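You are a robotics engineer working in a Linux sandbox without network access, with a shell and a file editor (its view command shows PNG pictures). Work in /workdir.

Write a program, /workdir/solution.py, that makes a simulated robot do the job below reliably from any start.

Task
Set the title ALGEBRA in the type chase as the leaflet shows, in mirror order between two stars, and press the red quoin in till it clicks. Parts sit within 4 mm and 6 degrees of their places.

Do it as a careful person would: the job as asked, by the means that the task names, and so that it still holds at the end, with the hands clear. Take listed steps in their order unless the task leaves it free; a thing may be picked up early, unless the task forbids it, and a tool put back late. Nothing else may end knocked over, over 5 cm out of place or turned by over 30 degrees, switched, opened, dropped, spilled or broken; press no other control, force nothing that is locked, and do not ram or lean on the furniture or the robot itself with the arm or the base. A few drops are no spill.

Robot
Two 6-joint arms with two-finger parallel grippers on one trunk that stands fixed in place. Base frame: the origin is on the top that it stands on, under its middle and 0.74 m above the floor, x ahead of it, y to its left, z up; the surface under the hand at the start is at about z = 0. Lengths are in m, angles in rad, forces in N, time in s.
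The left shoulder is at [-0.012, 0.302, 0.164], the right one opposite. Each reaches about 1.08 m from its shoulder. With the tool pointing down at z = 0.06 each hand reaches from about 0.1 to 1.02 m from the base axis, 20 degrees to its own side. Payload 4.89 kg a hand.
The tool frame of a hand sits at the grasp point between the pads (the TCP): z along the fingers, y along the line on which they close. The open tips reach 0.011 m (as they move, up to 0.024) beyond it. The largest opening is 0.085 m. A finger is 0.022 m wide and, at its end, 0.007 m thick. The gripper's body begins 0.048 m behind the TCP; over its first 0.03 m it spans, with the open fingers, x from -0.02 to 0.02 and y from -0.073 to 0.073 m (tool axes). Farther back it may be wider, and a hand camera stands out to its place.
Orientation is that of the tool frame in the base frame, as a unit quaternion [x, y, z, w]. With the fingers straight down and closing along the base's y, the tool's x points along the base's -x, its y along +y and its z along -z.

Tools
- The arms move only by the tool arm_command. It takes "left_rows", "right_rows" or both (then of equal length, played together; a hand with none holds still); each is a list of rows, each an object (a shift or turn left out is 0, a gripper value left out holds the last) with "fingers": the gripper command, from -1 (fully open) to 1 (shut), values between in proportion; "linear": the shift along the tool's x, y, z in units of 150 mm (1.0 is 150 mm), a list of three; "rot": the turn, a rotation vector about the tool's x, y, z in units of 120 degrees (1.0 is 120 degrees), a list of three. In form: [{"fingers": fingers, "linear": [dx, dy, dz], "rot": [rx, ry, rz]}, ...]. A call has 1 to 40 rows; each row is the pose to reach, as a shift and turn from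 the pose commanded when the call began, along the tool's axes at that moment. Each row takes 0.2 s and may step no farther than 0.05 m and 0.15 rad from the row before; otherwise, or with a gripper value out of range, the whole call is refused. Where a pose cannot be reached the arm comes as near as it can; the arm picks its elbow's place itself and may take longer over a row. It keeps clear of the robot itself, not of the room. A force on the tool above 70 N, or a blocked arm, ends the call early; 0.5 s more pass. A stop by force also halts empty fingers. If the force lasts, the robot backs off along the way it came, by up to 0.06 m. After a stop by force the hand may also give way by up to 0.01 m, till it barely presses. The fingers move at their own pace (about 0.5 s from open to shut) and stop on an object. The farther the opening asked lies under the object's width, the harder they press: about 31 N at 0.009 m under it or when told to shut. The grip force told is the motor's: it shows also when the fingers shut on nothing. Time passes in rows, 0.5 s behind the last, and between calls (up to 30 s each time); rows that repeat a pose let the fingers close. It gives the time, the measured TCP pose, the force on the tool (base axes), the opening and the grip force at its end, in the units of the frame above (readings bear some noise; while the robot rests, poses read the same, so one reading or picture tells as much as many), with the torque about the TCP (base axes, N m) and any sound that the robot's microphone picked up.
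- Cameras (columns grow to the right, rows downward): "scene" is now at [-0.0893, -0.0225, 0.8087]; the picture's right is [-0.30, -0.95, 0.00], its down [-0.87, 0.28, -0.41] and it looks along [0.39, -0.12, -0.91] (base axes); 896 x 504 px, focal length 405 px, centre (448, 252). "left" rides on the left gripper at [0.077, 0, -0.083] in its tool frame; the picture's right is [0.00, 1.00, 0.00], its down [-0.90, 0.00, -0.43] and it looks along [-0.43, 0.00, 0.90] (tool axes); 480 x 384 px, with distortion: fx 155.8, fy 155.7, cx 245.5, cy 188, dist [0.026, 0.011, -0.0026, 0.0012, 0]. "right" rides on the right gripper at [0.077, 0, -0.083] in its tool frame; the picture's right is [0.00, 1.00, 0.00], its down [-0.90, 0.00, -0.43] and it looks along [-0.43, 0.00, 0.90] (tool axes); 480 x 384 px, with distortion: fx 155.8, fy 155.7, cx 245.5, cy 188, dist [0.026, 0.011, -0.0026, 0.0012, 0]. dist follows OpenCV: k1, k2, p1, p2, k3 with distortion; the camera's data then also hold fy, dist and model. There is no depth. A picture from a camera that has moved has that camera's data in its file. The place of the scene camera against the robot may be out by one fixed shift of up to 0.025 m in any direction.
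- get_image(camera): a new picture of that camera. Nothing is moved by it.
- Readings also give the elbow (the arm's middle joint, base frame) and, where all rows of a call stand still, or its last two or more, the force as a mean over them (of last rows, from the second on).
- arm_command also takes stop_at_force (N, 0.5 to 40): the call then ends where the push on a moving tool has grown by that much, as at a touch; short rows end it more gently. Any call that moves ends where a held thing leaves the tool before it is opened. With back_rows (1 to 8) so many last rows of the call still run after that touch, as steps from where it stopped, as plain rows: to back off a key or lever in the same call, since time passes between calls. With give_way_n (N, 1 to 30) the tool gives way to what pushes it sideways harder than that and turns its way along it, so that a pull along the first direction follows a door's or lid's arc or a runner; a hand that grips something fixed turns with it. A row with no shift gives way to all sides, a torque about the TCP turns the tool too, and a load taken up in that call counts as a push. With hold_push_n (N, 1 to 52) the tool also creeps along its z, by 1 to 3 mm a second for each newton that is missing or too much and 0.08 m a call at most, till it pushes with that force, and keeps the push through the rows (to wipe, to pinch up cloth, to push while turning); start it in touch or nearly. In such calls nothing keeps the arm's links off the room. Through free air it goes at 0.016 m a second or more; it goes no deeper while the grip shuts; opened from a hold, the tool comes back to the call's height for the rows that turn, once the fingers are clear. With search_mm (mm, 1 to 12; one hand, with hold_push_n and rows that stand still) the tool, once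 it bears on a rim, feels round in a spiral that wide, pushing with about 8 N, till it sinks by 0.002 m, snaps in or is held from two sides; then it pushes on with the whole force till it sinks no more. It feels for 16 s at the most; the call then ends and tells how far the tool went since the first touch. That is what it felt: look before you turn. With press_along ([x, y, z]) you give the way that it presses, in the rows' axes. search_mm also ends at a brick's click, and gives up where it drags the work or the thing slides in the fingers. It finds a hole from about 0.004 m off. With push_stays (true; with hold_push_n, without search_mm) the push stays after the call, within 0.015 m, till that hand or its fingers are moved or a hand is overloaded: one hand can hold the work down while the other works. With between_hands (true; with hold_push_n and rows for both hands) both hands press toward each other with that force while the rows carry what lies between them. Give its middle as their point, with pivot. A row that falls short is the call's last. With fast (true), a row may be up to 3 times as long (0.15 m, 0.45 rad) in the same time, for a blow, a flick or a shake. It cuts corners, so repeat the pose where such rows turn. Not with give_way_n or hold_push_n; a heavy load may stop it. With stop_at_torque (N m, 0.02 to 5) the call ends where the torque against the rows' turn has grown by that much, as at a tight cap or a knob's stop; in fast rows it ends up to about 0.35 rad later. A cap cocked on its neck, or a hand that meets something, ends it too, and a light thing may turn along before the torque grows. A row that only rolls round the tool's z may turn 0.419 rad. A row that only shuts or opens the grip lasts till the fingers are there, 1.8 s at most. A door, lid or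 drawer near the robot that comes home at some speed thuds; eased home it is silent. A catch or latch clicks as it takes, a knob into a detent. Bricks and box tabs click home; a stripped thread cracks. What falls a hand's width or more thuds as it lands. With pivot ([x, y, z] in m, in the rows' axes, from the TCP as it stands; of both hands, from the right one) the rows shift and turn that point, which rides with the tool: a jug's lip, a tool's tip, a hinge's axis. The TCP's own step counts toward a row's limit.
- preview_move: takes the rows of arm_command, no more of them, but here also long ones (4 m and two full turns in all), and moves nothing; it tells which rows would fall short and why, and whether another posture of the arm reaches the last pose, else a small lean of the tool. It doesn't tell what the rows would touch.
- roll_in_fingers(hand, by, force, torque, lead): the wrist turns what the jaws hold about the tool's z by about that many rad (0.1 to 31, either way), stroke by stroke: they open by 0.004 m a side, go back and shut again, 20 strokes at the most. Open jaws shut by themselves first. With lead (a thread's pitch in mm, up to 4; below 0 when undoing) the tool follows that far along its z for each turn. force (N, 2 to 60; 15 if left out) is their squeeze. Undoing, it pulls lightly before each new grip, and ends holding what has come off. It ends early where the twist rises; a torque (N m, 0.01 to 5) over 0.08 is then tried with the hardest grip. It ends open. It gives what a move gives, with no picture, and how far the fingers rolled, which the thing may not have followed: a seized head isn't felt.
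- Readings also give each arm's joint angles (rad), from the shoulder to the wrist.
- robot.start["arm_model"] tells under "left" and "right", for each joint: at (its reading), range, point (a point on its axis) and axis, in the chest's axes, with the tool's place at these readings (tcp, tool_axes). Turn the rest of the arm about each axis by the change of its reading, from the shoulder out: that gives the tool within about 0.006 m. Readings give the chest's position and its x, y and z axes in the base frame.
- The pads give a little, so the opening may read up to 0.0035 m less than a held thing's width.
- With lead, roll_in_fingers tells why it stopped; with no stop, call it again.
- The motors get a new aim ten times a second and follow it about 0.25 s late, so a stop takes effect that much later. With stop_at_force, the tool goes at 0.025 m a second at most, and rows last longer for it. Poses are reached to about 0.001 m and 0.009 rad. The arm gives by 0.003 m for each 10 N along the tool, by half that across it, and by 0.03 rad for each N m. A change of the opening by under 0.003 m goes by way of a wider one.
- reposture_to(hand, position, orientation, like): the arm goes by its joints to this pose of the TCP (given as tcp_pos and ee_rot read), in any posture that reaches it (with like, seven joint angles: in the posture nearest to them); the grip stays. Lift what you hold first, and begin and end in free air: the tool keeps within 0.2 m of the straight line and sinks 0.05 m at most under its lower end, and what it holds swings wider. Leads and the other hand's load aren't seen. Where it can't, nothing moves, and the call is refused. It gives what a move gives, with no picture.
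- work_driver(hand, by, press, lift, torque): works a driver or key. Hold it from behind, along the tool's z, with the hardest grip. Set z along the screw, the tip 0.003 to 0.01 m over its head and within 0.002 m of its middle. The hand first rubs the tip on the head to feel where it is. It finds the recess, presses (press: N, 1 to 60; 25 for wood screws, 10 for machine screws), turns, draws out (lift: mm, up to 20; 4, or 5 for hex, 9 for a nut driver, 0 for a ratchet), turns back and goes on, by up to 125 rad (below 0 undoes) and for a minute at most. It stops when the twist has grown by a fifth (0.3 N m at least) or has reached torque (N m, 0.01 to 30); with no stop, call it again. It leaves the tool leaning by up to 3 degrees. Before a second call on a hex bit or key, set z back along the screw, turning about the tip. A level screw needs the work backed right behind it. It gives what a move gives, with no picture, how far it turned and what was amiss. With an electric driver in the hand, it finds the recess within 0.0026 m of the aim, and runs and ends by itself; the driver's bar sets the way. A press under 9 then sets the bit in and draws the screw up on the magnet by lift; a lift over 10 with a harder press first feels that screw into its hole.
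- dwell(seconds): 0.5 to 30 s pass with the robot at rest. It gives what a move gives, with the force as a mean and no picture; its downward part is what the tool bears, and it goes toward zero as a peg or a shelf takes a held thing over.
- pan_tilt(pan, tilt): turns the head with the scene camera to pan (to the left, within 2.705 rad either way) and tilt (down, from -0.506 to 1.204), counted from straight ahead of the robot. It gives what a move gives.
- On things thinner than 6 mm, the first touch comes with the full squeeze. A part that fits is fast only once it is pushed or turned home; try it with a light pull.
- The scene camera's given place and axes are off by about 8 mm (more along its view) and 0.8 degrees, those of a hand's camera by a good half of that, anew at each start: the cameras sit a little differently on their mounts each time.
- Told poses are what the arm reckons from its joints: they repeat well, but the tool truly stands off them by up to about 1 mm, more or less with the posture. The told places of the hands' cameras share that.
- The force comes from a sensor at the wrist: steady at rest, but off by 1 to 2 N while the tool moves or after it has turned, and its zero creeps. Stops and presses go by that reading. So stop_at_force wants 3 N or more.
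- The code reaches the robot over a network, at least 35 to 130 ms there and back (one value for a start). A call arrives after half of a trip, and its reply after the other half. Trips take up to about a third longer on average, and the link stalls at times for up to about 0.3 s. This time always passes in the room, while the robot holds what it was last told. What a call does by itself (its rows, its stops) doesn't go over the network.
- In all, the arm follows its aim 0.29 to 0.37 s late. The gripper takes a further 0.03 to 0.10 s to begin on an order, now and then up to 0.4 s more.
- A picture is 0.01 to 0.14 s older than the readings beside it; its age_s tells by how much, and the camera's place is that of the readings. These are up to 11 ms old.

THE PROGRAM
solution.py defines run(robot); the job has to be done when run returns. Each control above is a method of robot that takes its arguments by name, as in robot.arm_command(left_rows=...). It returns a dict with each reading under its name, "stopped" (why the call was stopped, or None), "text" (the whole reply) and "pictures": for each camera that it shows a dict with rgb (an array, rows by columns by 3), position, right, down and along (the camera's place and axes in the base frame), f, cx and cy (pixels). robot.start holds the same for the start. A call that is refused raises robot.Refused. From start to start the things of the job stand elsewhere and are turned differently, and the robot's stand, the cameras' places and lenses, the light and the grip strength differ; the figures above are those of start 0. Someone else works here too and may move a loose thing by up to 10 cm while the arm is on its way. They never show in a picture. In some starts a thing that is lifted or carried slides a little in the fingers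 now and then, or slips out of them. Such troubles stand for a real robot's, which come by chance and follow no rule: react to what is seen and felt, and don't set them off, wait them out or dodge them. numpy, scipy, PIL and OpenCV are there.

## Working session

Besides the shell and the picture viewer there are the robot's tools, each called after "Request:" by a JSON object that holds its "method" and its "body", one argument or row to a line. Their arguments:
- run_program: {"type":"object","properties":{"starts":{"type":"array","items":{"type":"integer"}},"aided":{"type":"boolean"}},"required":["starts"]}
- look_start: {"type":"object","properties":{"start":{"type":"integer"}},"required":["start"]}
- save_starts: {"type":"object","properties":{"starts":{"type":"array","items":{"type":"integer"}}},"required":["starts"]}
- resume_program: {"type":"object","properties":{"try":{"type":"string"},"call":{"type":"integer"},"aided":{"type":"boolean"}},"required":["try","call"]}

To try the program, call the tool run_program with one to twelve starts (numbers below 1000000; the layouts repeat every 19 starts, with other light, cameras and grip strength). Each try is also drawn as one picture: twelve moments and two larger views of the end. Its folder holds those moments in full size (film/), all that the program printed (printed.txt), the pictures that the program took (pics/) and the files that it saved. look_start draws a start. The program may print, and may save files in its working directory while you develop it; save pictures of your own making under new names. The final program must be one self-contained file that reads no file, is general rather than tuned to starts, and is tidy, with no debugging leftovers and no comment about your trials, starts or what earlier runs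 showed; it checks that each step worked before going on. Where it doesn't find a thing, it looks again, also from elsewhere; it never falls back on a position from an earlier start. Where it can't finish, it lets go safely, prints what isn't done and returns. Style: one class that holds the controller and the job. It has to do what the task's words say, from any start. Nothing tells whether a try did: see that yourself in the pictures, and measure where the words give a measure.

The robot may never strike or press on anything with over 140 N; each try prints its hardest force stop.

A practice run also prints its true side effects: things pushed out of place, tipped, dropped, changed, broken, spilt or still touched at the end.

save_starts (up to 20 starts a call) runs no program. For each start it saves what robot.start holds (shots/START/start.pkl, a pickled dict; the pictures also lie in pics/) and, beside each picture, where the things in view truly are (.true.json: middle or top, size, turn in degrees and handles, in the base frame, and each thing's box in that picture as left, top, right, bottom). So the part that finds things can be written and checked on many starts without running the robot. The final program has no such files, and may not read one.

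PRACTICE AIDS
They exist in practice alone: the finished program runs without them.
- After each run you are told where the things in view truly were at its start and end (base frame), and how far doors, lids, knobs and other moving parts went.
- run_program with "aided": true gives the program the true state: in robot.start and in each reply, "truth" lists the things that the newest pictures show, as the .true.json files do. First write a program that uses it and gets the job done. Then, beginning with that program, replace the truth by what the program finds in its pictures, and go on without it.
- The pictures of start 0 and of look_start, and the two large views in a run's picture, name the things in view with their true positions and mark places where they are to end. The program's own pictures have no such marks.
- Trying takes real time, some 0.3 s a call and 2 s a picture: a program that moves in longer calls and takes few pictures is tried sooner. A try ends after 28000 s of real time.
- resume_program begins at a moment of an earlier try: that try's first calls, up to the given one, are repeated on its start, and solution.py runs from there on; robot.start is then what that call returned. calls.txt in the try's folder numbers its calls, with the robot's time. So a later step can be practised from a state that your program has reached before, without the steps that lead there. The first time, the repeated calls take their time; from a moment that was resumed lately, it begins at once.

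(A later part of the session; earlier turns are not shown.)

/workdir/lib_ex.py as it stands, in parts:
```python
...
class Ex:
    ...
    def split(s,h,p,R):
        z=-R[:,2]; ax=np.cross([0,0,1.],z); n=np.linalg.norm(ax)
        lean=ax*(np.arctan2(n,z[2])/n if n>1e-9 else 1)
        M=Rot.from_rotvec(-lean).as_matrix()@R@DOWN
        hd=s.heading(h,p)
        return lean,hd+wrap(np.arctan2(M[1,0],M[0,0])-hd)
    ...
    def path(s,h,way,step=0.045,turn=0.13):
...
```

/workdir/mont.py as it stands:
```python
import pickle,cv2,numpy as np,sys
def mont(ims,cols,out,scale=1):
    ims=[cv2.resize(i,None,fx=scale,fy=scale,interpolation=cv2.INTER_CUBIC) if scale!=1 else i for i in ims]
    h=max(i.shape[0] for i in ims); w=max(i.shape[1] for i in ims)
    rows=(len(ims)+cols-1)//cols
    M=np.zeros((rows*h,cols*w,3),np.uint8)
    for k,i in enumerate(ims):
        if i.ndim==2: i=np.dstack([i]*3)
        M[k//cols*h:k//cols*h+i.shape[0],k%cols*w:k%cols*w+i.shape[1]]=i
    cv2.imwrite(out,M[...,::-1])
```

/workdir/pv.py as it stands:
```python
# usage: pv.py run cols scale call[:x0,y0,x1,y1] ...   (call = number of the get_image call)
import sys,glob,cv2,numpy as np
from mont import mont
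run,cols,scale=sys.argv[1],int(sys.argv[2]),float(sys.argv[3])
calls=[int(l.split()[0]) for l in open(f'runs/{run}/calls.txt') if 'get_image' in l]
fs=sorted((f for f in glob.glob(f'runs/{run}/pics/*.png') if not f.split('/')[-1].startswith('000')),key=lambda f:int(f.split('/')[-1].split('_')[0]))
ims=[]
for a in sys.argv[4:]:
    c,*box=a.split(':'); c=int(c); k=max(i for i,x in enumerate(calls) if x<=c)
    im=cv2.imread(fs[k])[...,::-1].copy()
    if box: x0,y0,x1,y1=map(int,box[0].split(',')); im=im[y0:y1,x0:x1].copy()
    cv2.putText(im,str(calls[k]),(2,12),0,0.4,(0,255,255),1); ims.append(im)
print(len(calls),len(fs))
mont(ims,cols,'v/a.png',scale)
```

Request:
{"method": "run_program", "body": {
  "starts": [30021,31922,33832,35734,37637,41433]
}}

```text
start 30021: the program ran to its end; ended at 864 s after 622 calls; force stops 0; side effects: none; picture: runs/030_start30021/film.png
truly, at the start (base frame, m): star ornament middle [0.242, -0.064, 0.024], turned -55.0 degrees; brass a letter middle [0.34, -0.273, 0.028], turned 68.0 degrees; brass r letter middle [0.284, -0.348, 0.012], turned -161.0 degrees; brass b letter middle [0.231, 0.027, 0.024], turned -133.0 degrees; brass e letter middle [0.469, -0.059, 0.024], turned 49.0 degrees; brass g letter middle [0.406, 0.353, 0.024], turned -43.0 degrees; brass l letter middle [0.271, 0.361, 0.024], turned 74.0 degrees; brass a letter middle [0.259, 0.097, 0.024], turned 136.0 degrees; star ornament middle [0.435, 0.159, 0.024], turned 115.0 degrees; quoin middle [0.358, -0.22, 0.033], turned -29.0 degrees; leaflet middle [0.626, -0.028, 0.133], turned -89.0 degrees; brass p letter middle [0.381, -0.147, 0.028], turned -92.0 degrees; brass f letter middle [0.313, 0.193, 0.028], turned -90.0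 degrees; type chase middle [0.337, 0.023, 0.021], turned -90.0 degrees
truly, at the end (base frame, m): star ornament middle [0.337, -0.034, 0.032], turned -90.0 degrees; brass a letter middle [0.337, 0.081, 0.032], turned -90.0 degrees; brass r letter middle [0.337, 0.064, 0.032], turned -90.0 degrees; brass b letter middle [0.337, 0.047, 0.032], turned -90.0 degrees; brass e letter middle [0.337, 0.031, 0.032], turned -90.0 degrees; brass g letter middle [0.337, 0.014, 0.032], turned -90.0 degrees; brass l letter middle [0.337, -0.003, 0.032], turned -90.0 degrees; brass a letter middle [0.337, -0.019, 0.032], turned -90.0 degrees; star ornament middle [0.337, 0.097, 0.032], turned -90.0 degrees; quoin middle [0.337, -0.05, 0.037], turned 89.0 degrees; yellow duster middle [0.513, -0.643, 0.024], its own corners [[0.42, -0.615, 0.007], [0.454, -0.665, 0.006], [0.565, -0.722, 0.006], [0.52, -0.542, 0.016]], 25% lying open; rag tray middle [0.387, -0.632, 0.007], turned -90.0 degrees; blue paste cloth middle [0.282, -0.62, 0.027], its own corners [[0.343, -0.62, 0.015], [0.302, -0.696, 0.006], [0.351, -0.654, 0.006], [0.242, -0.529, 0.001]], 20% lying open; brass f letter middle [0.313, 0.193, 0.028], turned -90.0 degrees; brass p letter middle [0.381, -0.147, 0.028], turned -92.0 degrees
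The line is set and the quoin has clicked.
Times that a part slipped out of the fingers: 2

start 31922: the program ran to its end; ended at 931 s after 616 calls; force stops 0; side effects: none; picture: runs/030_start31922/film.png
truly, at the start (base frame, m): star ornament middle [0.346, -0.067, 0.024], turned 127.0 degrees; brass a letter middle [0.321, -0.11, 0.024], turned 124.0 degrees; brass b letter middle [0.242, 0.268, 0.028], turned -170.0 degrees; brass e letter middle [0.339, -0.198, 0.024], turned 144.0 degrees; brass g letter middle [0.116, 0.065, 0.024], turned 126.0 degrees; brass l letter middle [0.376, 0.006, 0.024], turned 169.0 degrees; brass a letter middle [0.316, -0.003, 0.024], turned -33.0 degrees; star ornament middle [0.152, 0.312, 0.024], turned -55.0 degrees; quoin middle [0.227, -0.265, 0.033], turned 50.0 degrees; leaflet middle [0.551, 0.021, 0.133], turned -90.0 degrees; brass p letter middle [0.281, -0.197, 0.028], turned -92.0 degrees; cream work board middle [0.257, -0.027, 0.011], turned -90.0 degrees; type chase middle [0.237, -0.027, 0.021], turned -90.0 degrees; brass f letter middle [0.213, 0.143, 0.028], turned -90.0 degrees; yellow duster middle [0.414, -0.693, 0.024], its own corners [[0.321, -0.665, 0.007], [0.355, -0.715, 0.006], [0.465, -0.771, 0.006], [0.42, -0.592, 0.016]], 25% lying open
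truly, at the end (base frame, m): star ornament middle [0.237, 0.047, 0.032], turned -90.0 degrees; brass a letter middle [0.237, -0.069, 0.032], turned -90.0 degrees; brass r letter middle [0.237, 0.014, 0.032], turned -90.0 degrees; brass b letter middle [0.237, -0.003, 0.032], turned -90.0 degrees; brass e letter middle [0.237, -0.018, 0.032], turned -90.0 degrees; brass g letter middle [0.237, -0.036, 0.032], turned -90.0 degrees; brass l letter middle [0.237, -0.052, 0.032], turned -90.0 degrees; brass a letter middle [0.237, 0.032, 0.032], turned -90.0 degrees; star ornament middle [0.237, -0.084, 0.032], turned -90.0 degrees; quoin middle [0.237, -0.1, 0.037], turned 90.0 degrees; yellow duster middle [0.414, -0.693, 0.024], its own corners [[0.321, -0.665, 0.007], [0.355, -0.715, 0.006], [0.465, -0.771, 0.006], [0.42, -0.592, 0.016]], 25% lying open; brass p letter middle [0.281, -0.197, 0.028], turned -92.0 degrees; rag tray middle [0.287, -0.682, 0.007], turned -90.0 degrees
The line is set and the quoin has clicked.
Times that a part slipped out of the fingers: 3

start 33832: the program ran to its end; ended at 516 s after 339 calls; force stops 0; side effects: none; picture: runs/030_start33832/film.png
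truly, at the start (base frame, m): star ornament middle [0.273, -0.028, 0.024], turned 169.0 degrees; brass a letter middle [0.423, -0.015, 0.024], turned 176.0 degrees; brass r letter middle [0.235, -0.112, 0.024], turned 179.0 degrees; brass b letter middle [0.222, -0.067, 0.024], turned 63.0 degrees; brass e letter middle [0.442, -0.277, 0.024], turned -10.0 degrees; brass g letter middle [0.425, 0.257, 0.024], turned 148.0 degrees; brass l letter middle [0.464, -0.18, 0.024], turned 69.0 degrees; brass a letter middle [0.405, 0.038, 0.024], turned -129.0 degrees; star ornament middle [0.318, 0.222, 0.028], turned 94.0 degrees; quoin middle [0.297, -0.261, 0.033], turned 165.0 degrees; leaflet middle [0.644, -0.103, 0.133], turned -88.0 degrees; brass f letter middle [0.313, 0.093, 0.028], turned -90.0 degrees; brass p letter middle [0.381, -0.247, 0.028], turned -92.0 degrees; type chase middle [0.337, -0.077, 0.021], turned -90.0 degrees; cream work board middle [0.357, -0.077, 0.011], turned -90.0 degrees
truly, at the end (base frame, m): star ornament middle [0.337, -0.003, 0.032], turned -90.0 degrees; brass a letter middle [0.337, -0.019, 0.032], turned -90.0 degrees; brass r letter middle [0.337, -0.036, 0.032], turned -90.0 degrees; brass b letter middle [0.337, -0.053, 0.032], turned -90.0 degrees; brass e letter middle [0.337, -0.069, 0.032], turned -90.0 degrees; brass g letter middle [0.337, -0.086, 0.032], turned -90.0 degrees; brass l letter middle [0.337, -0.103, 0.032], turned -89.0 degrees; brass a letter middle [0.337, -0.119, 0.032], turned -89.0 degrees; star ornament middle [0.337, -0.134, 0.032], turned -89.0 degrees; quoin middle [0.337, -0.15, 0.037], turned -90.0 degrees; brass p letter middle [0.381, -0.247, 0.028], turned -92.0 degrees; yellow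 duster middle [0.513, -0.743, 0.024], its own corners [[0.42, -0.715, 0.007], [0.454, -0.765, 0.006], [0.565, -0.822, 0.006], [0.52, -0.642, 0.016]], 25% lying open
The line is set and the quoin has clicked.

start 35734: the program ran to its end; ended at 746 s after 525 calls; force stops 0; side effects: none; picture: runs/030_start35734/film.png
truly, at the start (base frame, m): star ornament middle [0.441, -0.328, 0.024], turned 134.0 degrees; brass a letter middle [0.467, -0.089, 0.024], turned -72.0 degrees; brass r letter middle [0.235, -0.049, 0.024], turned -54.0 degrees; brass b letter middle [0.433, 0.038, 0.024], turned -104.0 degrees; brass e letter middle [0.253, -0.352, 0.024], turned -54.0 degrees; brass g letter middle [0.435, -0.011, 0.024], turned 29.0 degrees; brass l letter middle [0.256, 0.241, 0.024], turned 18.0 degrees; brass a letter middle [0.357, 0.144, 0.028], turned 136.0 degrees; star ornament middle [0.394, 0.275, 0.012], turned -94.0 degrees; quoin middle [0.316, -0.231, 0.033], turned 53.0 degrees; brass p letter middle [0.381, -0.247, 0.028], turned -92.0 degrees; leaflet middle [0.635, -0.081, 0.133], turned -93.0 degrees; type chase middle [0.337, -0.077, 0.021], turned -90.0 degrees; cream work board middle [0.357, -0.077, 0.011], turned -90.0 degrees; brass f letter middle [0.313, 0.093, 0.028], turned -90.0 degrees
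truly, at the end (base frame, m): star ornament middle [0.337, -0.003, 0.032], turned -90.0 degrees; brass a letter middle [0.337, -0.019, 0.032], turned -90.0 degrees; brass r letter middle [0.337, -0.036, 0.032], turned -90.0 degrees; brass b letter middle [0.337, -0.053, 0.032], turned -90.0 degrees; brass e letter middle [0.337, -0.069, 0.032], turned -90.0 degrees; brass g letter middle [0.337, -0.086, 0.032], turned -90.0 degrees; brass l letter middle [0.337, -0.103, 0.032], turned -90.0 degrees; brass a letter middle [0.337, -0.119, 0.032], turned -90.0 degrees; star ornament middle [0.337, -0.134, 0.032], turned -90.0 degrees; quoin middle [0.337, -0.15, 0.037], turned 89.0 degrees; brass p letter middle [0.381, -0.247, 0.028], turned -92.0 degrees; yellow duster middle [0.513, -0.743, 0.024], its own corners [[0.42, -0.715, 0.007], [0.454, -0.765, 0.006], [0.565, -0.822, 0.006], [0.52, -0.642, 0.016]], 25% lying open
The line is set and the quoin has clicked.

start 37637: the program ran to its end; ended at 741 s after 517 calls; force stops 0; side effects: none; picture: runs/030_start37637/film.png
truly, at the start (base frame, m): star ornament middle [0.443, -0.198, 0.024], turned -138.0 degrees; brass a letter middle [0.313, -0.241, 0.028], turned -122.0 degrees; brass r letter middle [0.451, -0.3, 0.024], turned 30.0 degrees; brass b letter middle [0.434, -0.064, 0.024], turned 113.0 degrees; brass e letter middle [0.396, -0.34, 0.012], turned 55.0 degrees; brass g letter middle [0.422, 0.106, 0.024], turned 166.0 degrees; brass l letter middle [0.223, -0.079, 0.024], turned 81.0 degrees; brass a letter middle [0.226, 0.112, 0.024], turned 101.0 degrees; star ornament middle [0.26, -0.051, 0.024], turned 47.0 degrees; quoin middle [0.32, -0.133, 0.033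], turned -72.0 degrees; leaflet middle [0.637, 0.062, 0.133], turned -86.0 degrees; brass p letter middle [0.381, -0.147, 0.028], turned -92.0 degrees; type chase middle [0.337, 0.023, 0.021], turned -90.0 degrees; cream work board middle [0.357, 0.023, 0.011], turned -90.0 degrees; yellow duster middle [0.513, -0.643, 0.024], its own corners [[0.42, -0.615, 0.007], [0.454, -0.665, 0.006], [0.565, -0.722, 0.006], [0.52, -0.542, 0.016]], 25% lying open; rag tray middle [0.387, -0.632, 0.007], turned -90.0 degrees
truly, at the end (base frame, m): star ornament middle [0.337, 0.097, 0.032], turned -90.0 degrees; brass a letter middle [0.337, 0.081, 0.032], turned -90.0 degrees; brass r letter middle [0.337, 0.064, 0.032], turned -90.0 degrees; brass b letter middle [0.336, 0.047, 0.032], turned -90.0 degrees; brass e letter middle [0.336, 0.031, 0.032], turned -90.0 degrees; brass g letter middle [0.336, 0.014, 0.032], turned -90.0 degrees; brass l letter middle [0.336, -0.004, 0.032], turned -91.0 degrees; brass a letter middle [0.336, -0.02, 0.032], turned -90.0 degrees; star ornament middle [0.337, -0.036, 0.032], turned -90.0 degrees; quoin middle [0.337, -0.05, 0.037], turned 89.0 degrees; yellow duster middle [0.513, -0.643, 0.024], its own corners [[0.42, -0.615, 0.007], [0.454, -0.665, 0.006], [0.565, -0.722, 0.006], [0.52, -0.542, 0.016]], 25% lying open; rag tray middle [0.387, -0.632, 0.007], turned -90.0 degrees; blue paste cloth middle [0.282, -0.62, 0.027], its own corners [[0.343, -0.62, 0.015], [0.302, -0.696, 0.006], [0.351, -0.654, 0.006], [0.242, -0.529, 0.001]], 20% lying open; brass f letter middle [0.313, 0.193, 0.028], turned -90.0 degrees; brass p letter middle [0.381, -0.147, 0.028], turned -92.0 degrees
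The line is set and the quoin has clicked.
Times that a part slipped out of the fingers: 2

start 41433: the program ran to its end; ended at 579 s after 379 calls; force stops 0; side effects: none; picture: runs/030_start41433/film.png
truly, at the start (base frame, m): star ornament middle [0.44, -0.087, 0.024], turned 148.0 degrees; brass a letter middle [0.438, -0.229, 0.024], turned -69.0 degrees; brass r letter middle [0.231, -0.047, 0.024], turned 103.0 degrees; brass b letter middle [0.254, 0.326, 0.024], turned 162.0 degrees; brass e letter middle [0.272, -0.011, 0.024], turned -107.0 degrees; brass g letter middle [0.264, 0.067, 0.024], turned -129.0 degrees; brass l letter middle [0.236, 0.255, 0.024], turned -127.0 degrees; brass a letter middle [0.27, 0.125, 0.024], turned 158.0 degrees; star ornament middle [0.425, 0.109, 0.024], turned -83.0 degrees; quoin middle [0.313, -0.202, 0.033], turned -90.0 degrees; brass p letter middle [0.381, -0.147, 0.028], turned -92.0 degrees; leaflet middle [0.63, 0.096, 0.133], turned -90.0 degrees; cream work board middle [0.357, 0.023, 0.011], turned -90.0 degrees; type chase middle [0.337, 0.023, 0.021], turned -90.0 degrees; brass f letter middle [0.313, 0.193, 0.028], turned -90.0 degrees
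truly, at the end (base frame, m): star ornament middle [0.337, -0.035, 0.032], turned -90.0 degrees; brass a letter middle [0.337, 0.082, 0.032], turned -90.0 degrees; brass r letter middle [0.337, 0.064, 0.032], turned -90.0 degrees; brass b letter middle [0.337, 0.047, 0.032], turned -90.0 degrees; brass e letter middle [0.337, 0.031, 0.032], turned -90.0 degrees; brass g letter middle [0.337, 0.014, 0.032], turned -90.0 degrees; brass l letter middle [0.337, -0.003, 0.032], turned -90.0 degrees; brass a letter middle [0.337, -0.019, 0.032], turned -90.0 degrees; star ornament middle [0.337, 0.097, 0.032], turned -90.0 degrees; quoin middle [0.337, -0.05, 0.037], turned 90.0 degrees; yellow duster middle [0.513, -0.643, 0.024], its own corners [[0.42, -0.615, 0.007], [0.454, -0.665, 0.006], [0.565, -0.722, 0.006], [0.52, -0.542, 0.016]], 25% lying open; rag tray middle [0.387, -0.632, 0.007], turned -90.0 degrees; blue paste cloth middle [0.282, -0.62, 0.027], its own corners [[0.343, -0.62, 0.015], [0.302, -0.696, 0.006], [0.351, -0.654, 0.006], [0.242, -0.529, 0.001]], 20% lying open; brass f letter middle [0.313, 0.193, 0.028], turned -90.0 degrees; brass p letter middle [0.381, -0.147, 0.028], turned -92.0 degrees
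The line is set and the quoin has clicked.
```

Request:
{"method": "run_program", "body": {
  "starts": [39538,45224,47129,49030,52820,54725,56626,58527,60428,62331,64236]
}}

```text
start 39538: the program ran to its end; ended at 604 s after 385 calls; force stops 0; side effects: none; picture: runs/031_start39538/film.png
truly, at the start (base frame, m): star ornament middle [0.235, -0.275, 0.012], turned 100.0 degrees; brass a letter middle [0.399, -0.244, 0.024], turned -19.0 degrees; brass r letter middle [0.414, 0.164, 0.024], turned -22.0 degrees; brass b letter middle [0.179, 0.308, 0.024], turned -78.0 degrees; brass e letter middle [0.323, -0.302, 0.012], turned 15.0 degrees; brass g letter middle [0.294, 0.36, 0.028], turned 147.0 degrees; brass l letter middle [0.405, 0.306, 0.024], turned -54.0 degrees; brass a letter middle [0.366, 0.428, 0.012], turned -72.0 degrees; star ornament middle [0.2, 0.141, 0.024], turned -159.0 degrees; quoin middle [0.274, -0.09, 0.033], turned 104.0 degrees; leaflet middle [0.583, 0.006, 0.133], turned -90.0 degrees; brass p letter middle [0.331, -0.097, 0.028], turned -92.0 degrees; brass f letter middle [0.263, 0.243, 0.028], turned -90.0 degrees; cream work board middle [0.307, 0.073, 0.011], turned -90.0 degrees; type chase middle [0.287, 0.073, 0.021], turned -90.0 degrees
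truly, at the end (base frame, m): star ornament middle [0.287, 0.015, 0.032], turned -90.0 degrees; brass a letter middle [0.287, 0.131, 0.032], turned -90.0 degrees; brass r letter middle [0.287, 0.114, 0.032], turned -90.0 degrees; brass b letter middle [0.287, 0.097, 0.032], turned -90.0 degrees; brass e letter middle [0.287, 0.081, 0.032], turned -90.0 degrees; brass g letter middle [0.287, 0.064, 0.032], turned -90.0 degrees; brass l letter middle [0.287, 0.047, 0.032], turned -90.0 degrees; brass a letter middle [0.287, 0.03, 0.032], turned -90.0 degrees; star ornament middle [0.287, 0.147, 0.032], turned -90.0 degrees; quoin middle [0.287, 0.0, 0.037], turned -91.0 degrees; yellow duster middle [0.463, -0.593, 0.024], its own corners [[0.37, -0.565, 0.007], [0.404, -0.615, 0.006], [0.515, -0.672, 0.006], [0.47, -0.492, 0.016]], 25% lying open; rag tray middle [0.337, -0.582, 0.007], turned -90.0 degrees; blue paste cloth middle [0.232, -0.57, 0.027], its own corners [[0.293, -0.57, 0.015], [0.252, -0.646, 0.006], [0.301, -0.604, 0.006], [0.192, -0.479, 0.001]], 20% lying open; brass f letter middle [0.263, 0.243, 0.028], turned -90.0 degrees
The line is set and the quoin has clicked.

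start 45224: the program ran to its end; ended at 1691 s after 1247 calls; force stops 0; side effects: none; picture: runs/031_start45224/film.png
truly, at the start (base frame, m): star ornament middle [0.351, -0.006, 0.024], turned 108.0 degrees; brass a letter middle [0.336, -0.311, 0.024], turned 0.0 degrees; brass r letter middle [0.196, -0.111, 0.024], turned 126.0 degrees; brass b letter middle [0.185, 0.39, 0.008], turned 166.0 degrees; brass e letter middle [0.182, -0.17, 0.024], turned 88.0 degrees; brass g letter middle [0.195, 0.307, 0.024], turned -16.0 degrees; brass l letter middle [0.351, -0.085, 0.024], turned 42.0 degrees; brass a letter middle [0.43, 0.139, 0.024], turned 31.0 degrees; star ornament middle [0.19, 0.082, 0.024], turned 142.0 degrees; quoin middle [0.263, -0.202, 0.033], turned -90.0 degrees; leaflet middle [0.586, -0.001, 0.133], turned -93.0 degrees; cream work board middle [0.307, 0.023, 0.011], turned -90.0 degrees; type chase middle [0.287, 0.023, 0.021], turned -90.0 degrees; brass f letter middle [0.263, 0.193, 0.028], turned -90.0 degrees
truly, at the end (base frame, m): star ornament middle [0.289, -0.033, 0.032], turned -91.0 degrees; brass a letter middle [0.29, 0.082, 0.032], turned -91.0 degrees; brass r letter middle [0.29, 0.065, 0.032], turned -91.0 degrees; brass b letter middle [0.29, 0.048, 0.032], turned -91.0 degrees; brass e letter middle [0.29, 0.032, 0.032], turned -91.0 degrees; brass g letter middle [0.29, 0.015, 0.032], turned -91.0 degrees; brass l letter middle [0.29, -0.002, 0.032], turned -91.0 degrees; brass a letter middle [0.29, -0.018, 0.032], turned -91.0 degrees; star ornament middle [0.29, 0.098, 0.032], turned -90.0 degrees; quoin middle [0.289, -0.049, 0.037], turned -91.0 degrees; yellow duster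 middle [0.463, -0.643, 0.024], its own corners [[0.37, -0.615, 0.007], [0.404, -0.665, 0.006], [0.515, -0.722, 0.006], [0.47, -0.542, 0.016]], 25% lying open; rag tray middle [0.337, -0.632, 0.007], turned -90.0 degrees; blue paste cloth middle [0.232, -0.62, 0.027], its own corners [[0.293, -0.62, 0.015], [0.252, -0.696, 0.006], [0.301, -0.654, 0.006], [0.192, -0.529, 0.001]], 20% lying open
The line is set and the quoin has clicked.
Times that a part slipped out of the fingers: 7

start 47129: the program ran to its end; ended at 672 s after 481 calls; force stops 0; side effects: none; picture: runs/031_start47129/film.png
truly, at the start (base frame, m): star ornament middle [0.141, -0.184, 0.024], turned 30.0 degrees; brass a letter middle [0.328, 0.071, 0.024], turned 164.0 degrees; brass r letter middle [0.297, -0.364, 0.024], turned -14.0 degrees; brass b letter middle [0.364, 0.04, 0.024], turned -158.0 degrees; brass e letter middle [0.313, -0.052, 0.024], turned 2.0 degrees; brass g letter middle [0.254, 0.199, 0.028], turned 3.0 degrees; brass l letter middle [0.126, 0.169, 0.024], turned -93.0 degrees; brass a letter middle [0.325, 0.332, 0.012], turned -15.0 degrees; star ornament middle [0.134, 0.257, 0.024], turned -80.0 degrees; quoin middle [0.213, -0.252, 0.033], turned -90.0 degrees; leaflet middle [0.534, 0.005, 0.133], turned -87.0 degrees; brass p letter middle [0.281, -0.197, 0.028], turned -92.0 degrees; brass f letter middle [0.213, 0.143, 0.028], turned -90.0 degrees
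truly, at the end (base frame, m): star ornament middle [0.237, 0.047, 0.032], turned -90.0 degrees; brass a letter middle [0.237, 0.032, 0.032], turned -90.0 degrees; brass r letter middle [0.237, 0.014, 0.032], turned -90.0 degrees; brass b letter middle [0.237, -0.003, 0.032], turned -90.0 degrees; brass e letter middle [0.237, -0.019, 0.032], turned -90.0 degrees; brass g letter middle [0.237, -0.036, 0.032], turned -90.0 degrees; brass l letter middle [0.237, -0.053, 0.032], turned -90.0 degrees; brass a letter middle [0.237, -0.069, 0.032], turned -90.0 degrees; star ornament middle [0.237, -0.084, 0.032], turned -90.0 degrees; quoin middle [0.237, -0.1, 0.037], turned 89.0 degrees; yellow duster middle [0.413, -0.693, 0.024], its own corners [[0.32, -0.665, 0.007], [0.354, -0.715, 0.006], [0.465, -0.772, 0.006], [0.42, -0.592, 0.016]], 25% lying open; brass p letter middle [0.281, -0.197, 0.028], turned -92.0 degrees; rag tray middle [0.287, -0.682, 0.007], turned -90.0 degrees
The line is set and the quoin has clicked.

start 49030: the program ran to its end; ended at 849 s after 563 calls; force stops 0; side effects: none; picture: runs/031_start49030/film.png
truly, at the start (base frame, m): star ornament middle [0.199, -0.231, 0.024], turned 106.0 degrees; brass a letter middle [0.218, 0.03, 0.024], turned -179.0 degrees; brass r letter middle [0.41, 0.048, 0.024], turned 27.0 degrees; brass b letter middle [0.281, 0.299, 0.024], turned 96.0 degrees; brass e letter middle [0.38, -0.15, 0.024], turned 4.0 degrees; brass g letter middle [0.296, 0.351, 0.012], turned 176.0 degrees; brass l letter middle [0.422, 0.241, 0.024], turned -154.0 degrees; brass a letter middle [0.358, 0.335, 0.009], turned -6.0 degrees; star ornament middle [0.388, -0.067, 0.024],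 turned -57.0 degrees; quoin middle [0.32, -0.271, 0.033], turned -173.0 degrees; leaflet middle [0.576, -0.012, 0.133], turned -89.0 degrees; brass p letter middle [0.331, -0.197, 0.028], turned -92.0 degrees; brass f letter middle [0.263, 0.143, 0.028], turned -90.0 degrees
truly, at the end (base frame, m): star ornament middle [0.287, -0.084, 0.032], turned -90.0 degrees; brass a letter middle [0.287, 0.032, 0.032], turned -90.0 degrees; brass r letter middle [0.287, 0.014, 0.032], turned -90.0 degrees; brass b letter middle [0.287, -0.003, 0.032], turned -90.0 degrees; brass e letter middle [0.287, -0.019, 0.032], turned -90.0 degrees; brass g letter middle [0.287, -0.036, 0.032], turned -90.0 degrees; brass l letter middle [0.287, -0.053, 0.032], turned -90.0 degrees; brass a letter middle [0.287, -0.069, 0.032], turned -90.0 degrees; star ornament middle [0.287, 0.047, 0.032], turned -90.0 degrees; quoin middle [0.287, -0.1, 0.037], turned 90.0 degrees; yellow duster middle [0.463, -0.693, 0.024], its own corners [[0.37, -0.665, 0.007], [0.404, -0.715, 0.006], [0.515, -0.772, 0.006], [0.47, -0.592, 0.016]], 25% lying open; brass p letter middle [0.331, -0.197, 0.028], turned -92.0 degrees; rag tray middle [0.337, -0.682, 0.007], turned -90.0 degrees; blue paste cloth middle [0.232, -0.67, 0.027], its own corners [[0.293, -0.67, 0.015], [0.252, -0.746, 0.006], [0.301, -0.704, 0.006], [0.192, -0.579, 0.001]], 20% lying open
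The line is set and the quoin has clicked.
Times that a part slipped out of the fingers: 2

start 52820: the program ran to its end; ended at 652 s after 423 calls; force stops 0; side effects: none; picture: runs/031_start52820/film.png
truly, at the start (base frame, m): star ornament middle [0.36, -0.124, 0.024], turned 112.0 degrees; brass a letter middle [0.405, -0.296, 0.024], turned -60.0 degrees; brass r letter middle [0.2, -0.23, 0.024], turned -127.0 degrees; brass b letter middle [0.163, -0.087, 0.024], turned -23.0 degrees; brass g letter middle [0.423, 0.145, 0.024], turned 27.0 degrees; brass l letter middle [0.206, 0.244, 0.024], turned -51.0 degrees; brass a letter middle [0.303, 0.136, 0.028], turned -151.0 degrees; star ornament middle [0.194, 0.069, 0.024], turned 37.0 degrees; quoin middle [0.289, -0.314, 0.033], turned 148.0 degrees; leaflet middle [0.579, -0.087, 0.133], turned -88.0 degrees; yellow duster middle [0.463, -0.743, 0.024], its own corners [[0.37, -0.715, 0.007], [0.404, -0.765, 0.006], [0.515, -0.822, 0.006], [0.47, -0.642, 0.016]], 25% lying open; brass f letter middle [0.263, 0.093, 0.028], turned -90.0 degrees; cream work board middle [0.307, -0.077, 0.011], turned -90.0 degrees; type chase middle [0.287, -0.077, 0.021], turned -90.0 degrees; rag tray middle [0.337, -0.732, 0.007], turned -90.0 degrees
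truly, at the end (base frame, m): star ornament middle [0.287, -0.003, 0.032], turned -90.0 degrees; brass a letter middle [0.287, -0.018, 0.032], turned -90.0 degrees; brass r letter middle [0.287, -0.036, 0.032], turned -90.0 degrees; brass b letter middle [0.287, -0.053, 0.032], turned -90.0 degrees; brass e letter middle [0.287, -0.068, 0.032], turned -90.0 degrees; brass g letter middle [0.287, -0.086, 0.032], turned -90.0 degrees; brass l letter middle [0.287, -0.102, 0.032], turned -90.0 degrees; brass a letter middle [0.287, -0.119, 0.032], turned -90.0 degrees; star ornament middle [0.287, -0.134, 0.032], turned -90.0 degrees; quoin middle [0.287, -0.15, 0.037], turned -90.0 degrees; brass p letter middle [0.331, -0.247, 0.028], turned -92.0 degrees; yellow duster middle [0.463, -0.743, 0.024], its own corners [[0.37, -0.715, 0.007], [0.404, -0.765, 0.006], [0.515, -0.822, 0.006], [0.47, -0.642, 0.016]], 25% lying open
The line is set and the quoin has clicked.

start 54725: the program ran to its end; ended at 583 s after 407 calls; force stops 0; side effects: none; picture: runs/031_start54725/film.png
truly, at the start (base frame, m): star ornament middle [0.265, -0.093, 0.024], turned -93.0 degrees; brass a letter middle [0.219, -0.034, 0.024], turned -62.0 degrees; brass r letter middle [0.461, -0.119, 0.024], turned -60.0 degrees; brass b letter middle [0.439, -0.083, 0.024], turned -82.0 degrees; brass e letter middle [0.282, -0.4, 0.012], turned -1.0 degrees; brass g letter middle [0.472, 0.09, 0.024], turned 56.0 degrees; brass l letter middle [0.447, 0.338, 0.007], turned -121.0 degrees; brass a letter middle [0.357, 0.329, 0.012], turned 92.0 degrees; star ornament middle [0.426, 0.02, 0.024], turned -169.0 degrees; quoin middle [0.347, -0.201, 0.033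], turned -4.0 degrees; leaflet middle [0.628, -0.07, 0.133], turned -91.0 degrees; brass p letter middle [0.381, -0.197, 0.028], turned -92.0 degrees; brass f letter middle [0.313, 0.143, 0.028], turned -90.0 degrees; cream work board middle [0.357, -0.027, 0.011], turned -90.0 degrees; type chase middle [0.337, -0.027, 0.021], turned -90.0 degrees
truly, at the end (base frame, m): star ornament middle [0.337, 0.047, 0.032], turned -90.0 degrees; brass a letter middle [0.337, 0.032, 0.032], turned -90.0 degrees; brass r letter middle [0.337, 0.014, 0.032], turned -90.0 degrees; brass b letter middle [0.337, -0.003, 0.032], turned -90.0 degrees; brass e letter middle [0.337, -0.018, 0.032], turned -90.0 degrees; brass g letter middle [0.337, -0.036, 0.032], turned -90.0 degrees; brass l letter middle [0.337, -0.052, 0.032], turned -90.0 degrees; brass a letter middle [0.337, -0.069, 0.032], turned -90.0 degrees; star ornament middle [0.337, -0.084, 0.032], turned -90.0 degrees; quoin middle [0.337, -0.1, 0.037], turned 90.0 degrees; yellow duster middle [0.514, -0.693, 0.024], its own corners [[0.421, -0.665, 0.007], [0.455, -0.715, 0.006], [0.565, -0.771, 0.006], [0.52, -0.592, 0.016]], 25% lying open; brass p letter middle [0.381, -0.197, 0.028], turned -92.0 degrees; rag tray middle [0.387, -0.682, 0.007], turned -90.0 degrees; blue paste cloth middle [0.282, -0.67, 0.027], its own corners [[0.344, -0.67, 0.015], [0.302, -0.746, 0.006], [0.351, -0.704, 0.006], [0.242, -0.579, 0.001]], 20% lying open
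The line is set and the quoin has clicked.

start 56626: the program ran to its end; ended at 774 s after 535 calls; force stops 0; side effects: none; picture: runs/031_start56626/film.png
truly, at the start (base frame, m): star ornament middle [0.454, -0.094, 0.024], turned 66.0 degrees; brass a letter middle [0.398, -0.255, 0.028], turned -129.0 degrees; brass r letter middle [0.37, -0.348, 0.009], turned -27.0 degrees; brass b letter middle [0.451, -0.041, 0.024], turned -177.0 degrees; brass e letter middle [0.261, -0.235, 0.024], turned -3.0 degrees; brass g letter middle [0.241, 0.152, 0.024], turned -173.0 degrees; brass l letter middle [0.451, 0.302, 0.024], turned 97.0 degrees; brass a letter middle [0.404, 0.191, 0.028], turned -99.0 degrees; star ornament middle [0.477, 0.034, 0.024], turned -3.0 degrees; quoin middle [0.313, -0.202, 0.033], turned -90.0 degrees; brass p letter middle [0.381, -0.147, 0.028], turned -92.0 degrees; leaflet middle [0.643, -0.045, 0.133], turned -91.0 degrees; brass f letter middle [0.313, 0.193, 0.028], turned -90.0 degrees; yellow duster middle [0.514, -0.643, 0.024], its own corners [[0.421, -0.615, 0.007], [0.455, -0.665, 0.006], [0.565, -0.721, 0.006], [0.52, -0.542, 0.016]], 25% lying open; type chase middle [0.337, 0.023, 0.021], turned -90.0 degrees; cream work board middle [0.357, 0.023, 0.011], turned -90.0 degrees
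truly, at the end (base frame, m): star ornament middle [0.337, -0.034, 0.032], turned -90.0 degrees; brass a letter middle [0.337, -0.019, 0.032], turned -90.0 degrees; brass r letter middle [0.337, 0.064, 0.032], turned -90.0 degrees; brass b letter middle [0.337, 0.047, 0.032], turned -90.0 degrees; brass e letter middle [0.337, 0.031, 0.032], turned -90.0 degrees; brass g letter middle [0.337, 0.014, 0.032], turned -90.0 degrees; brass l letter middle [0.337, -0.003, 0.032], turned -90.0 degrees; brass a letter middle [0.337, 0.082, 0.032], turned -90.0 degrees; star ornament middle [0.337, 0.097, 0.032], turned -90.0 degrees; quoin middle [0.337, -0.05, 0.037], turned -90.0 degrees; yellow duster middle [0.514, -0.643, 0.024], its own corners [[0.421, -0.615, 0.007], [0.455, -0.665, 0.006], [0.565, -0.721, 0.006], [0.52, -0.542, 0.016]], 25% lying open; rag tray middle [0.387, -0.632, 0.007], turned -90.0 degrees; blue paste cloth middle [0.282, -0.62, 0.027], its own corners [[0.344, -0.62, 0.015], [0.302, -0.696, 0.006], [0.351, -0.654, 0.006], [0.242, -0.529, 0.001]], 20% lying open; brass f letter middle [0.313, 0.193, 0.028], turned -90.0 degrees; brass p letter middle [0.381, -0.147, 0.028], turned -92.0 degrees
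The line is set and the quoin has clicked.
Times that a part slipped out of the fingers: 1

start 58527: the program ran to its end; ended at 609 s after 438 calls; force stops 0; side effects: none; picture: runs/031_start58527/film.png
truly, at the start (base frame, m): star ornament middle [0.457, -0.012, 0.024], turned 137.0 degrees; brass a letter middle [0.375, 0.18, 0.028], turned 26.0 degrees; brass r letter middle [0.465, -0.138, 0.024], turned 105.0 degrees; brass b letter middle [0.35, 0.377, 0.012], turned 175.0 degrees; brass e letter middle [0.411, -0.02, 0.024], turned 53.0 degrees; brass g letter middle [0.226, 0.092, 0.024], turned -170.0 degrees; brass l letter middle [0.272, 0.379, 0.012], turned 52.0 degrees; brass a letter middle [0.47, 0.244, 0.024], turned -135.0 degrees; star ornament middle [0.242, 0.133, 0.024], turned -36.0 degrees; quoin middle [0.342, -0.196, 0.033], turned 87.0 degrees; leaflet middle [0.633, 0.045, 0.133], turned -92.0 degrees; brass p letter middle [0.381, -0.147, 0.028], turned -92.0 degrees; type chase middle [0.337, 0.023, 0.021], turned -90.0 degrees; cream work board middle [0.357, 0.023, 0.011], turned -90.0 degrees
truly, at the end (base frame, m): star ornament middle [0.337, 0.097, 0.032], turned -90.0 degrees; brass a letter middle [0.337, -0.019, 0.032], turned -90.0 degrees; brass r letter middle [0.337, 0.064, 0.032], turned -90.0 degrees; brass b letter middle [0.337, 0.047, 0.032], turned -90.0 degrees; brass e letter middle [0.337, 0.031, 0.032], turned -90.0 degrees; brass g letter middle [0.337, 0.014, 0.032], turned -90.0 degrees; brass l letter middle [0.337, -0.003, 0.032], turned -90.0 degrees; brass a letter middle [0.337, 0.081, 0.032], turned -90.0 degrees; star ornament middle [0.337, -0.034, 0.032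], turned -90.0 degrees; quoin middle [0.337, -0.05, 0.037], turned 91.0 degrees; yellow duster middle [0.513, -0.643, 0.024], its own corners [[0.42, -0.615, 0.007], [0.454, -0.665, 0.006], [0.565, -0.722, 0.006], [0.52, -0.542, 0.016]], 25% lying open; rag tray middle [0.387, -0.632, 0.007], turned -90.0 degrees; blue paste cloth middle [0.282, -0.62, 0.027], its own corners [[0.343, -0.62, 0.015], [0.302, -0.696, 0.006], [0.351, -0.654, 0.006], [0.242, -0.529, 0.001]], 20% lying open; brass f letter middle [0.313, 0.193, 0.028], turned -90.0 degrees; brass p letter middle [0.381, -0.147, 0.028], turned -92.0 degrees
The line is set and the quoin has clicked.

start 60428: the program ran to its end; ended at 644 s after 419 calls; force stops 0; side effects: none; picture: runs/031_start60428/film.png
truly, at the start (base frame, m): star ornament middle [0.47, -0.402, 0.024], turned -99.0 degrees; brass a letter middle [0.48, -0.081, 0.024], turned -125.0 degrees; brass r letter middle [0.406, -0.444, 0.009], turned 89.0 degrees; brass b letter middle [0.37, 0.252, 0.024], turned -169.0 degrees; brass e letter middle [0.415, -0.058, 0.024], turned 76.0 degrees; brass g letter middle [0.388, 0.109, 0.028], turned -158.0 degrees; brass l letter middle [0.465, -0.201, 0.024], turned -20.0 degrees; brass a letter middle [0.262, 0.249, 0.024], turned -48.0 degrees; star ornament middle [0.452, -0.039, 0.024], turned 14.0 degrees; quoin middle [0.323, -0.263, 0.033], turned -42.0 degrees; leaflet middle [0.631, -0.119, 0.133], turned -90.0 degrees; brass p letter middle [0.381, -0.247, 0.028], turned -92.0 degrees; yellow duster middle [0.514, -0.743, 0.024], its own corners [[0.421, -0.715, 0.007], [0.455, -0.765, 0.006], [0.565, -0.821, 0.006], [0.52, -0.642, 0.016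]], 25% lying open; rag tray middle [0.387, -0.732, 0.007], turned -90.0 degrees; blue paste cloth middle [0.282, -0.72, 0.027], its own corners [[0.344, -0.72, 0.015], [0.302, -0.796, 0.006], [0.351, -0.754, 0.006], [0.242, -0.629, 0.001]], 20% lying open; type chase middle [0.337, -0.077, 0.021], turned -90.0 degrees
truly, at the end (base frame, m): star ornament middle [0.337, -0.134, 0.032], turned -90.0 degrees; brass a letter middle [0.337, -0.018, 0.032], turned -90.0 degrees; brass r letter middle [0.337, -0.036, 0.032], turned -90.0 degrees; brass b letter middle [0.337, -0.053, 0.032], turned -90.0 degrees; brass e letter middle [0.337, -0.068, 0.032], turned -90.0 degrees; brass g letter middle [0.337, -0.086, 0.032], turned -90.0 degrees; brass l letter middle [0.337, -0.102, 0.032], turned -90.0 degrees; brass a letter middle [0.337, -0.119, 0.032], turned -90.0 degrees; star ornament middle [0.337, -0.003, 0.032], turned -90.0 degrees; quoin middle [0.337, -0.15, 0.037], turned 91.0 degrees; brass p letter middle [0.381, -0.247, 0.028], turned -92.0 degrees; yellow duster middle [0.514, -0.743, 0.024], its own corners [[0.421, -0.715, 0.007], [0.455, -0.765, 0.006], [0.565, -0.821, 0.006], [0.52, -0.642, 0.016]], 25% lying open
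The line is set and the quoin has clicked.

start 62331: the program ran to its end; ended at 570 s after 368 calls; force stops 0; side effects: none; picture: runs/031_start62331/film.png
truly, at the start (base frame, m): star ornament middle [0.435, -0.271, 0.024], turned -126.0 degrees; brass a letter middle [0.466, -0.189, 0.024], turned -36.0 degrees; brass r letter middle [0.3, -0.312, 0.024], turned -175.0 degrees; brass b letter middle [0.468, 0.135, 0.024], turned -11.0 degrees; brass e letter middle [0.364, -0.31, 0.024], turned 63.0 degrees; brass g letter middle [0.237, 0.109, 0.024], turned -130.0 degrees; brass l letter middle [0.328, 0.38, 0.007], turned -75.0 degrees; brass a letter middle [0.458, 0.243, 0.024], turned 23.0 degrees; star ornament middle [0.365, 0.189, 0.028], turned 64.0 degrees; quoin middle [0.326, -0.154, 0.033], turned 43.0 degrees; leaflet middle [0.637, 0.06, 0.133], turned -91.0 degrees; type chase middle [0.337, 0.023, 0.021], turned -90.0 degrees; cream work board middle [0.357, 0.023, 0.011], turned -90.0 degrees; brass f letter middle [0.313, 0.193, 0.028], turned -90.0 degrees; brass p letter middle [0.381, -0.147, 0.028], turned -92.0 degrees; yellow duster middle [0.513, -0.643, 0.024], its own corners [[0.42, -0.615, 0.007], [0.454, -0.665, 0.006], [0.565, -0.722, 0.006], [0.52, -0.542, 0.016]], 25% lying open
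truly, at the end (base frame, m): star ornament middle [0.337, -0.034, 0.032], turned -90.0 degrees; brass a letter middle [0.337, 0.081, 0.032], turned -90.0 degrees; brass r letter middle [0.337, 0.064, 0.032], turned -89.0 degrees; brass b letter middle [0.337, 0.047, 0.032], turned -89.0 degrees; brass e letter middle [0.337, 0.031, 0.032], turned -90.0 degrees; brass g letter middle [0.337, 0.014, 0.032], turned -90.0 degrees; brass l letter middle [0.337, -0.003, 0.032], turned -90.0 degrees; brass a letter middle [0.337, -0.019, 0.032], turned -90.0 degrees; star ornament middle [0.337, 0.097, 0.032], turned -90.0 degrees; quoin middle [0.337, -0.05, 0.037], turned -90.0 degrees; yellow duster middle [0.513, -0.643, 0.024], its own corners [[0.42, -0.615, 0.007], [0.454, -0.665, 0.006], [0.565, -0.722, 0.006], [0.52, -0.542, 0.016]], 25% lying open; rag tray middle [0.387, -0.632, 0.007], turned -90.0 degrees; blue paste cloth middle [0.282, -0.62, 0.027], its own corners [[0.343, -0.62, 0.015], [0.302, -0.696, 0.006], [0.351, -0.654, 0.006], [0.242, -0.529, 0.001]], 20% lying open; brass f letter middle [0.313, 0.193, 0.028], turned -90.0 degrees; brass p letter middle [0.381, -0.147, 0.028], turned -92.0 degrees
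The line is set and the quoin has clicked.

start 64236: the program ran to its end; ended at 612 s after 408 calls; force stops 0; side effects: none; picture: runs/031_start64236/film.png
truly, at the start (base frame, m): star ornament middle [0.265, -0.027, 0.024], turned -138.0 degrees; brass a letter middle [0.243, -0.073, 0.024], turned 140.0 degrees; brass r letter middle [0.256, -0.145, 0.024], turned -48.0 degrees; brass b letter middle [0.252, 0.044, 0.024], turned -149.0 degrees; brass e letter middle [0.456, -0.259, 0.024], turned 82.0 degrees; brass g letter middle [0.379, 0.389, 0.01], turned 46.0 degrees; brass l letter middle [0.217, 0.174, 0.024], turned 81.0 degrees; brass a letter middle [0.22, 0.23, 0.024], turned 130.0 degrees; star ornament middle [0.457, -0.011, 0.024], turned 12.0 degrees; quoin middle [0.308, -0.169, 0.033], turned 0.0 degrees; leaflet middle [0.629, 0.066, 0.133], turned -92.0 degrees; brass f letter middle [0.313, 0.193, 0.028], turned -90.0 degrees; type chase middle [0.337, 0.023, 0.021], turned -90.0 degrees; cream work board middle [0.357, 0.023, 0.011], turned -90.0 degrees; yellow duster middle [0.513, -0.643, 0.024], its own corners [[0.42, -0.615, 0.007], [0.454, -0.665, 0.006], [0.565, -0.722, 0.006], [0.52, -0.542, 0.016]], 25% lying open; brass p letter middle [0.381, -0.147, 0.028], turned -92.0 degrees
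truly, at the end (base frame, m): star ornament middle [0.337, 0.097, 0.032], turned -90.0 degrees; brass a letter middle [0.337, 0.081, 0.032], turned -90.0 degrees; brass r letter middle [0.337, 0.064, 0.032], turned -90.0 degrees; brass b letter middle [0.337, 0.047, 0.032], turned -90.0 degrees; brass e letter middle [0.337, 0.031, 0.032], turned -90.0 degrees; brass g letter middle [0.337, 0.014, 0.032], turned -90.0 degrees; brass l letter middle [0.337, -0.003, 0.032], turned -90.0 degrees; brass a letter middle [0.337, -0.019, 0.032], turned -90.0 degrees; star ornament middle [0.337, -0.035, 0.032], turned -90.0 degrees; quoin middle [0.337, -0.05, 0.037], turned -90.0 degrees; yellow duster middle [0.513, -0.643, 0.024], its own corners [[0.42, -0.615, 0.007], [0.454, -0.665, 0.006], [0.565, -0.722, 0.006], [0.52, -0.542, 0.016]], 25% lying open; rag tray middle [0.387, -0.632, 0.007], turned -90.0 degrees; blue paste cloth middle [0.282, -0.62, 0.027], its own corners [[0.343, -0.62, 0.015], [0.302, -0.696, 0.006], [0.351, -0.654, 0.006], [0.242, -0.529, 0.001]], 20% lying open; brass f letter middle [0.313, 0.193, 0.028], turned -90.0 degrees; brass p letter middle [0.381, -0.147, 0.028], turned -92.0 degrees
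The line is set and the quoin has clicked.
```

View /workdir/runs/031_start45224/film.png

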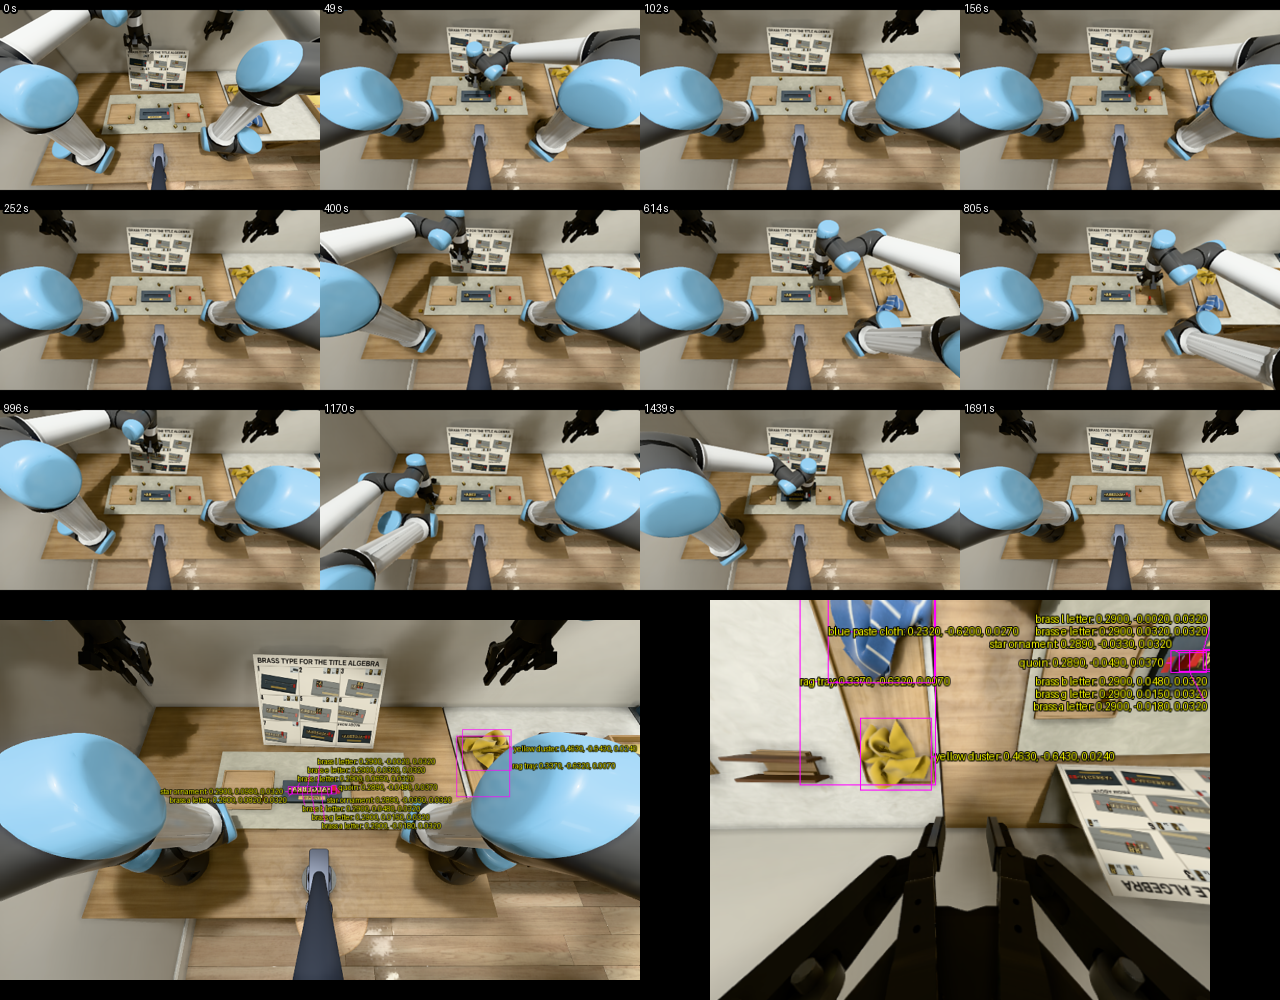

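```bash
cd /workdir && cmp solution.py runs/031_start64236/solution.py && cmp solution.py runs/029_start8553/solution.py && echo "same file as in the tries"; grep -n "open(\|truth\|note(\|#dev\|pickle\|import " solution.py; grep -n "print(" solution.py; grep -c "^class " solution.py; grep -h slipped runs/029_*/printed.txt runs/030_*/printed.txt runs/031_*/printed.txt | awk '{s+=$NF;n++} END{print n" tries with slips, "s" slips"}'
python3 - <<'EOF'
import glob,os,cv2
fs=sorted(glob.glob('runs/031_start45224/film/*'));print([os.path.basename(f) for f in fs][-4:])
calls=[l.split() for l in open('runs/031_start45224/calls.txt') if 'get_image' in l]; print([c[0] for c in calls[-8:]])
EOF
python3 pv.py 031_start45224 3 0.9 $(grep get_image runs/031_start45224/calls.txt | tail -9 | awk '{print $1}')
```

```text
same file as in the tries
8:from copy import deepcopy
9:from functools import cache
10:from itertools import islice, product
11:from types import SimpleNamespace
13:import cv2
14:import numpy as np
15:from numpy.lib.stride_tricks import sliding_window_view
16:from scipy.ndimage import binary_erosion, map_coordinates
17:from scipy.optimize import least_squares
18:from scipy.spatial.transform import Rotation
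1464:            print("Not done: still to be set:", " ".join(self.unset()))
1466:            print("The line is set and the quoin has clicked.")
1468:            print("Not done: spare sorts that may be out of place:", " ".join(self.strays()))
1470:            print("Times that a part slipped out of the fingers:", self.drops)
1488:                print("A move was refused:", refusal)
1
7 tries with slips, 19 slips
['08_996s.png', '09_1170s.png', '10_1439s.png', '11_1691s.png']
['1215', '1218', '1221', '1227', '1235', '1238', '1243', '1246']
318 318
```

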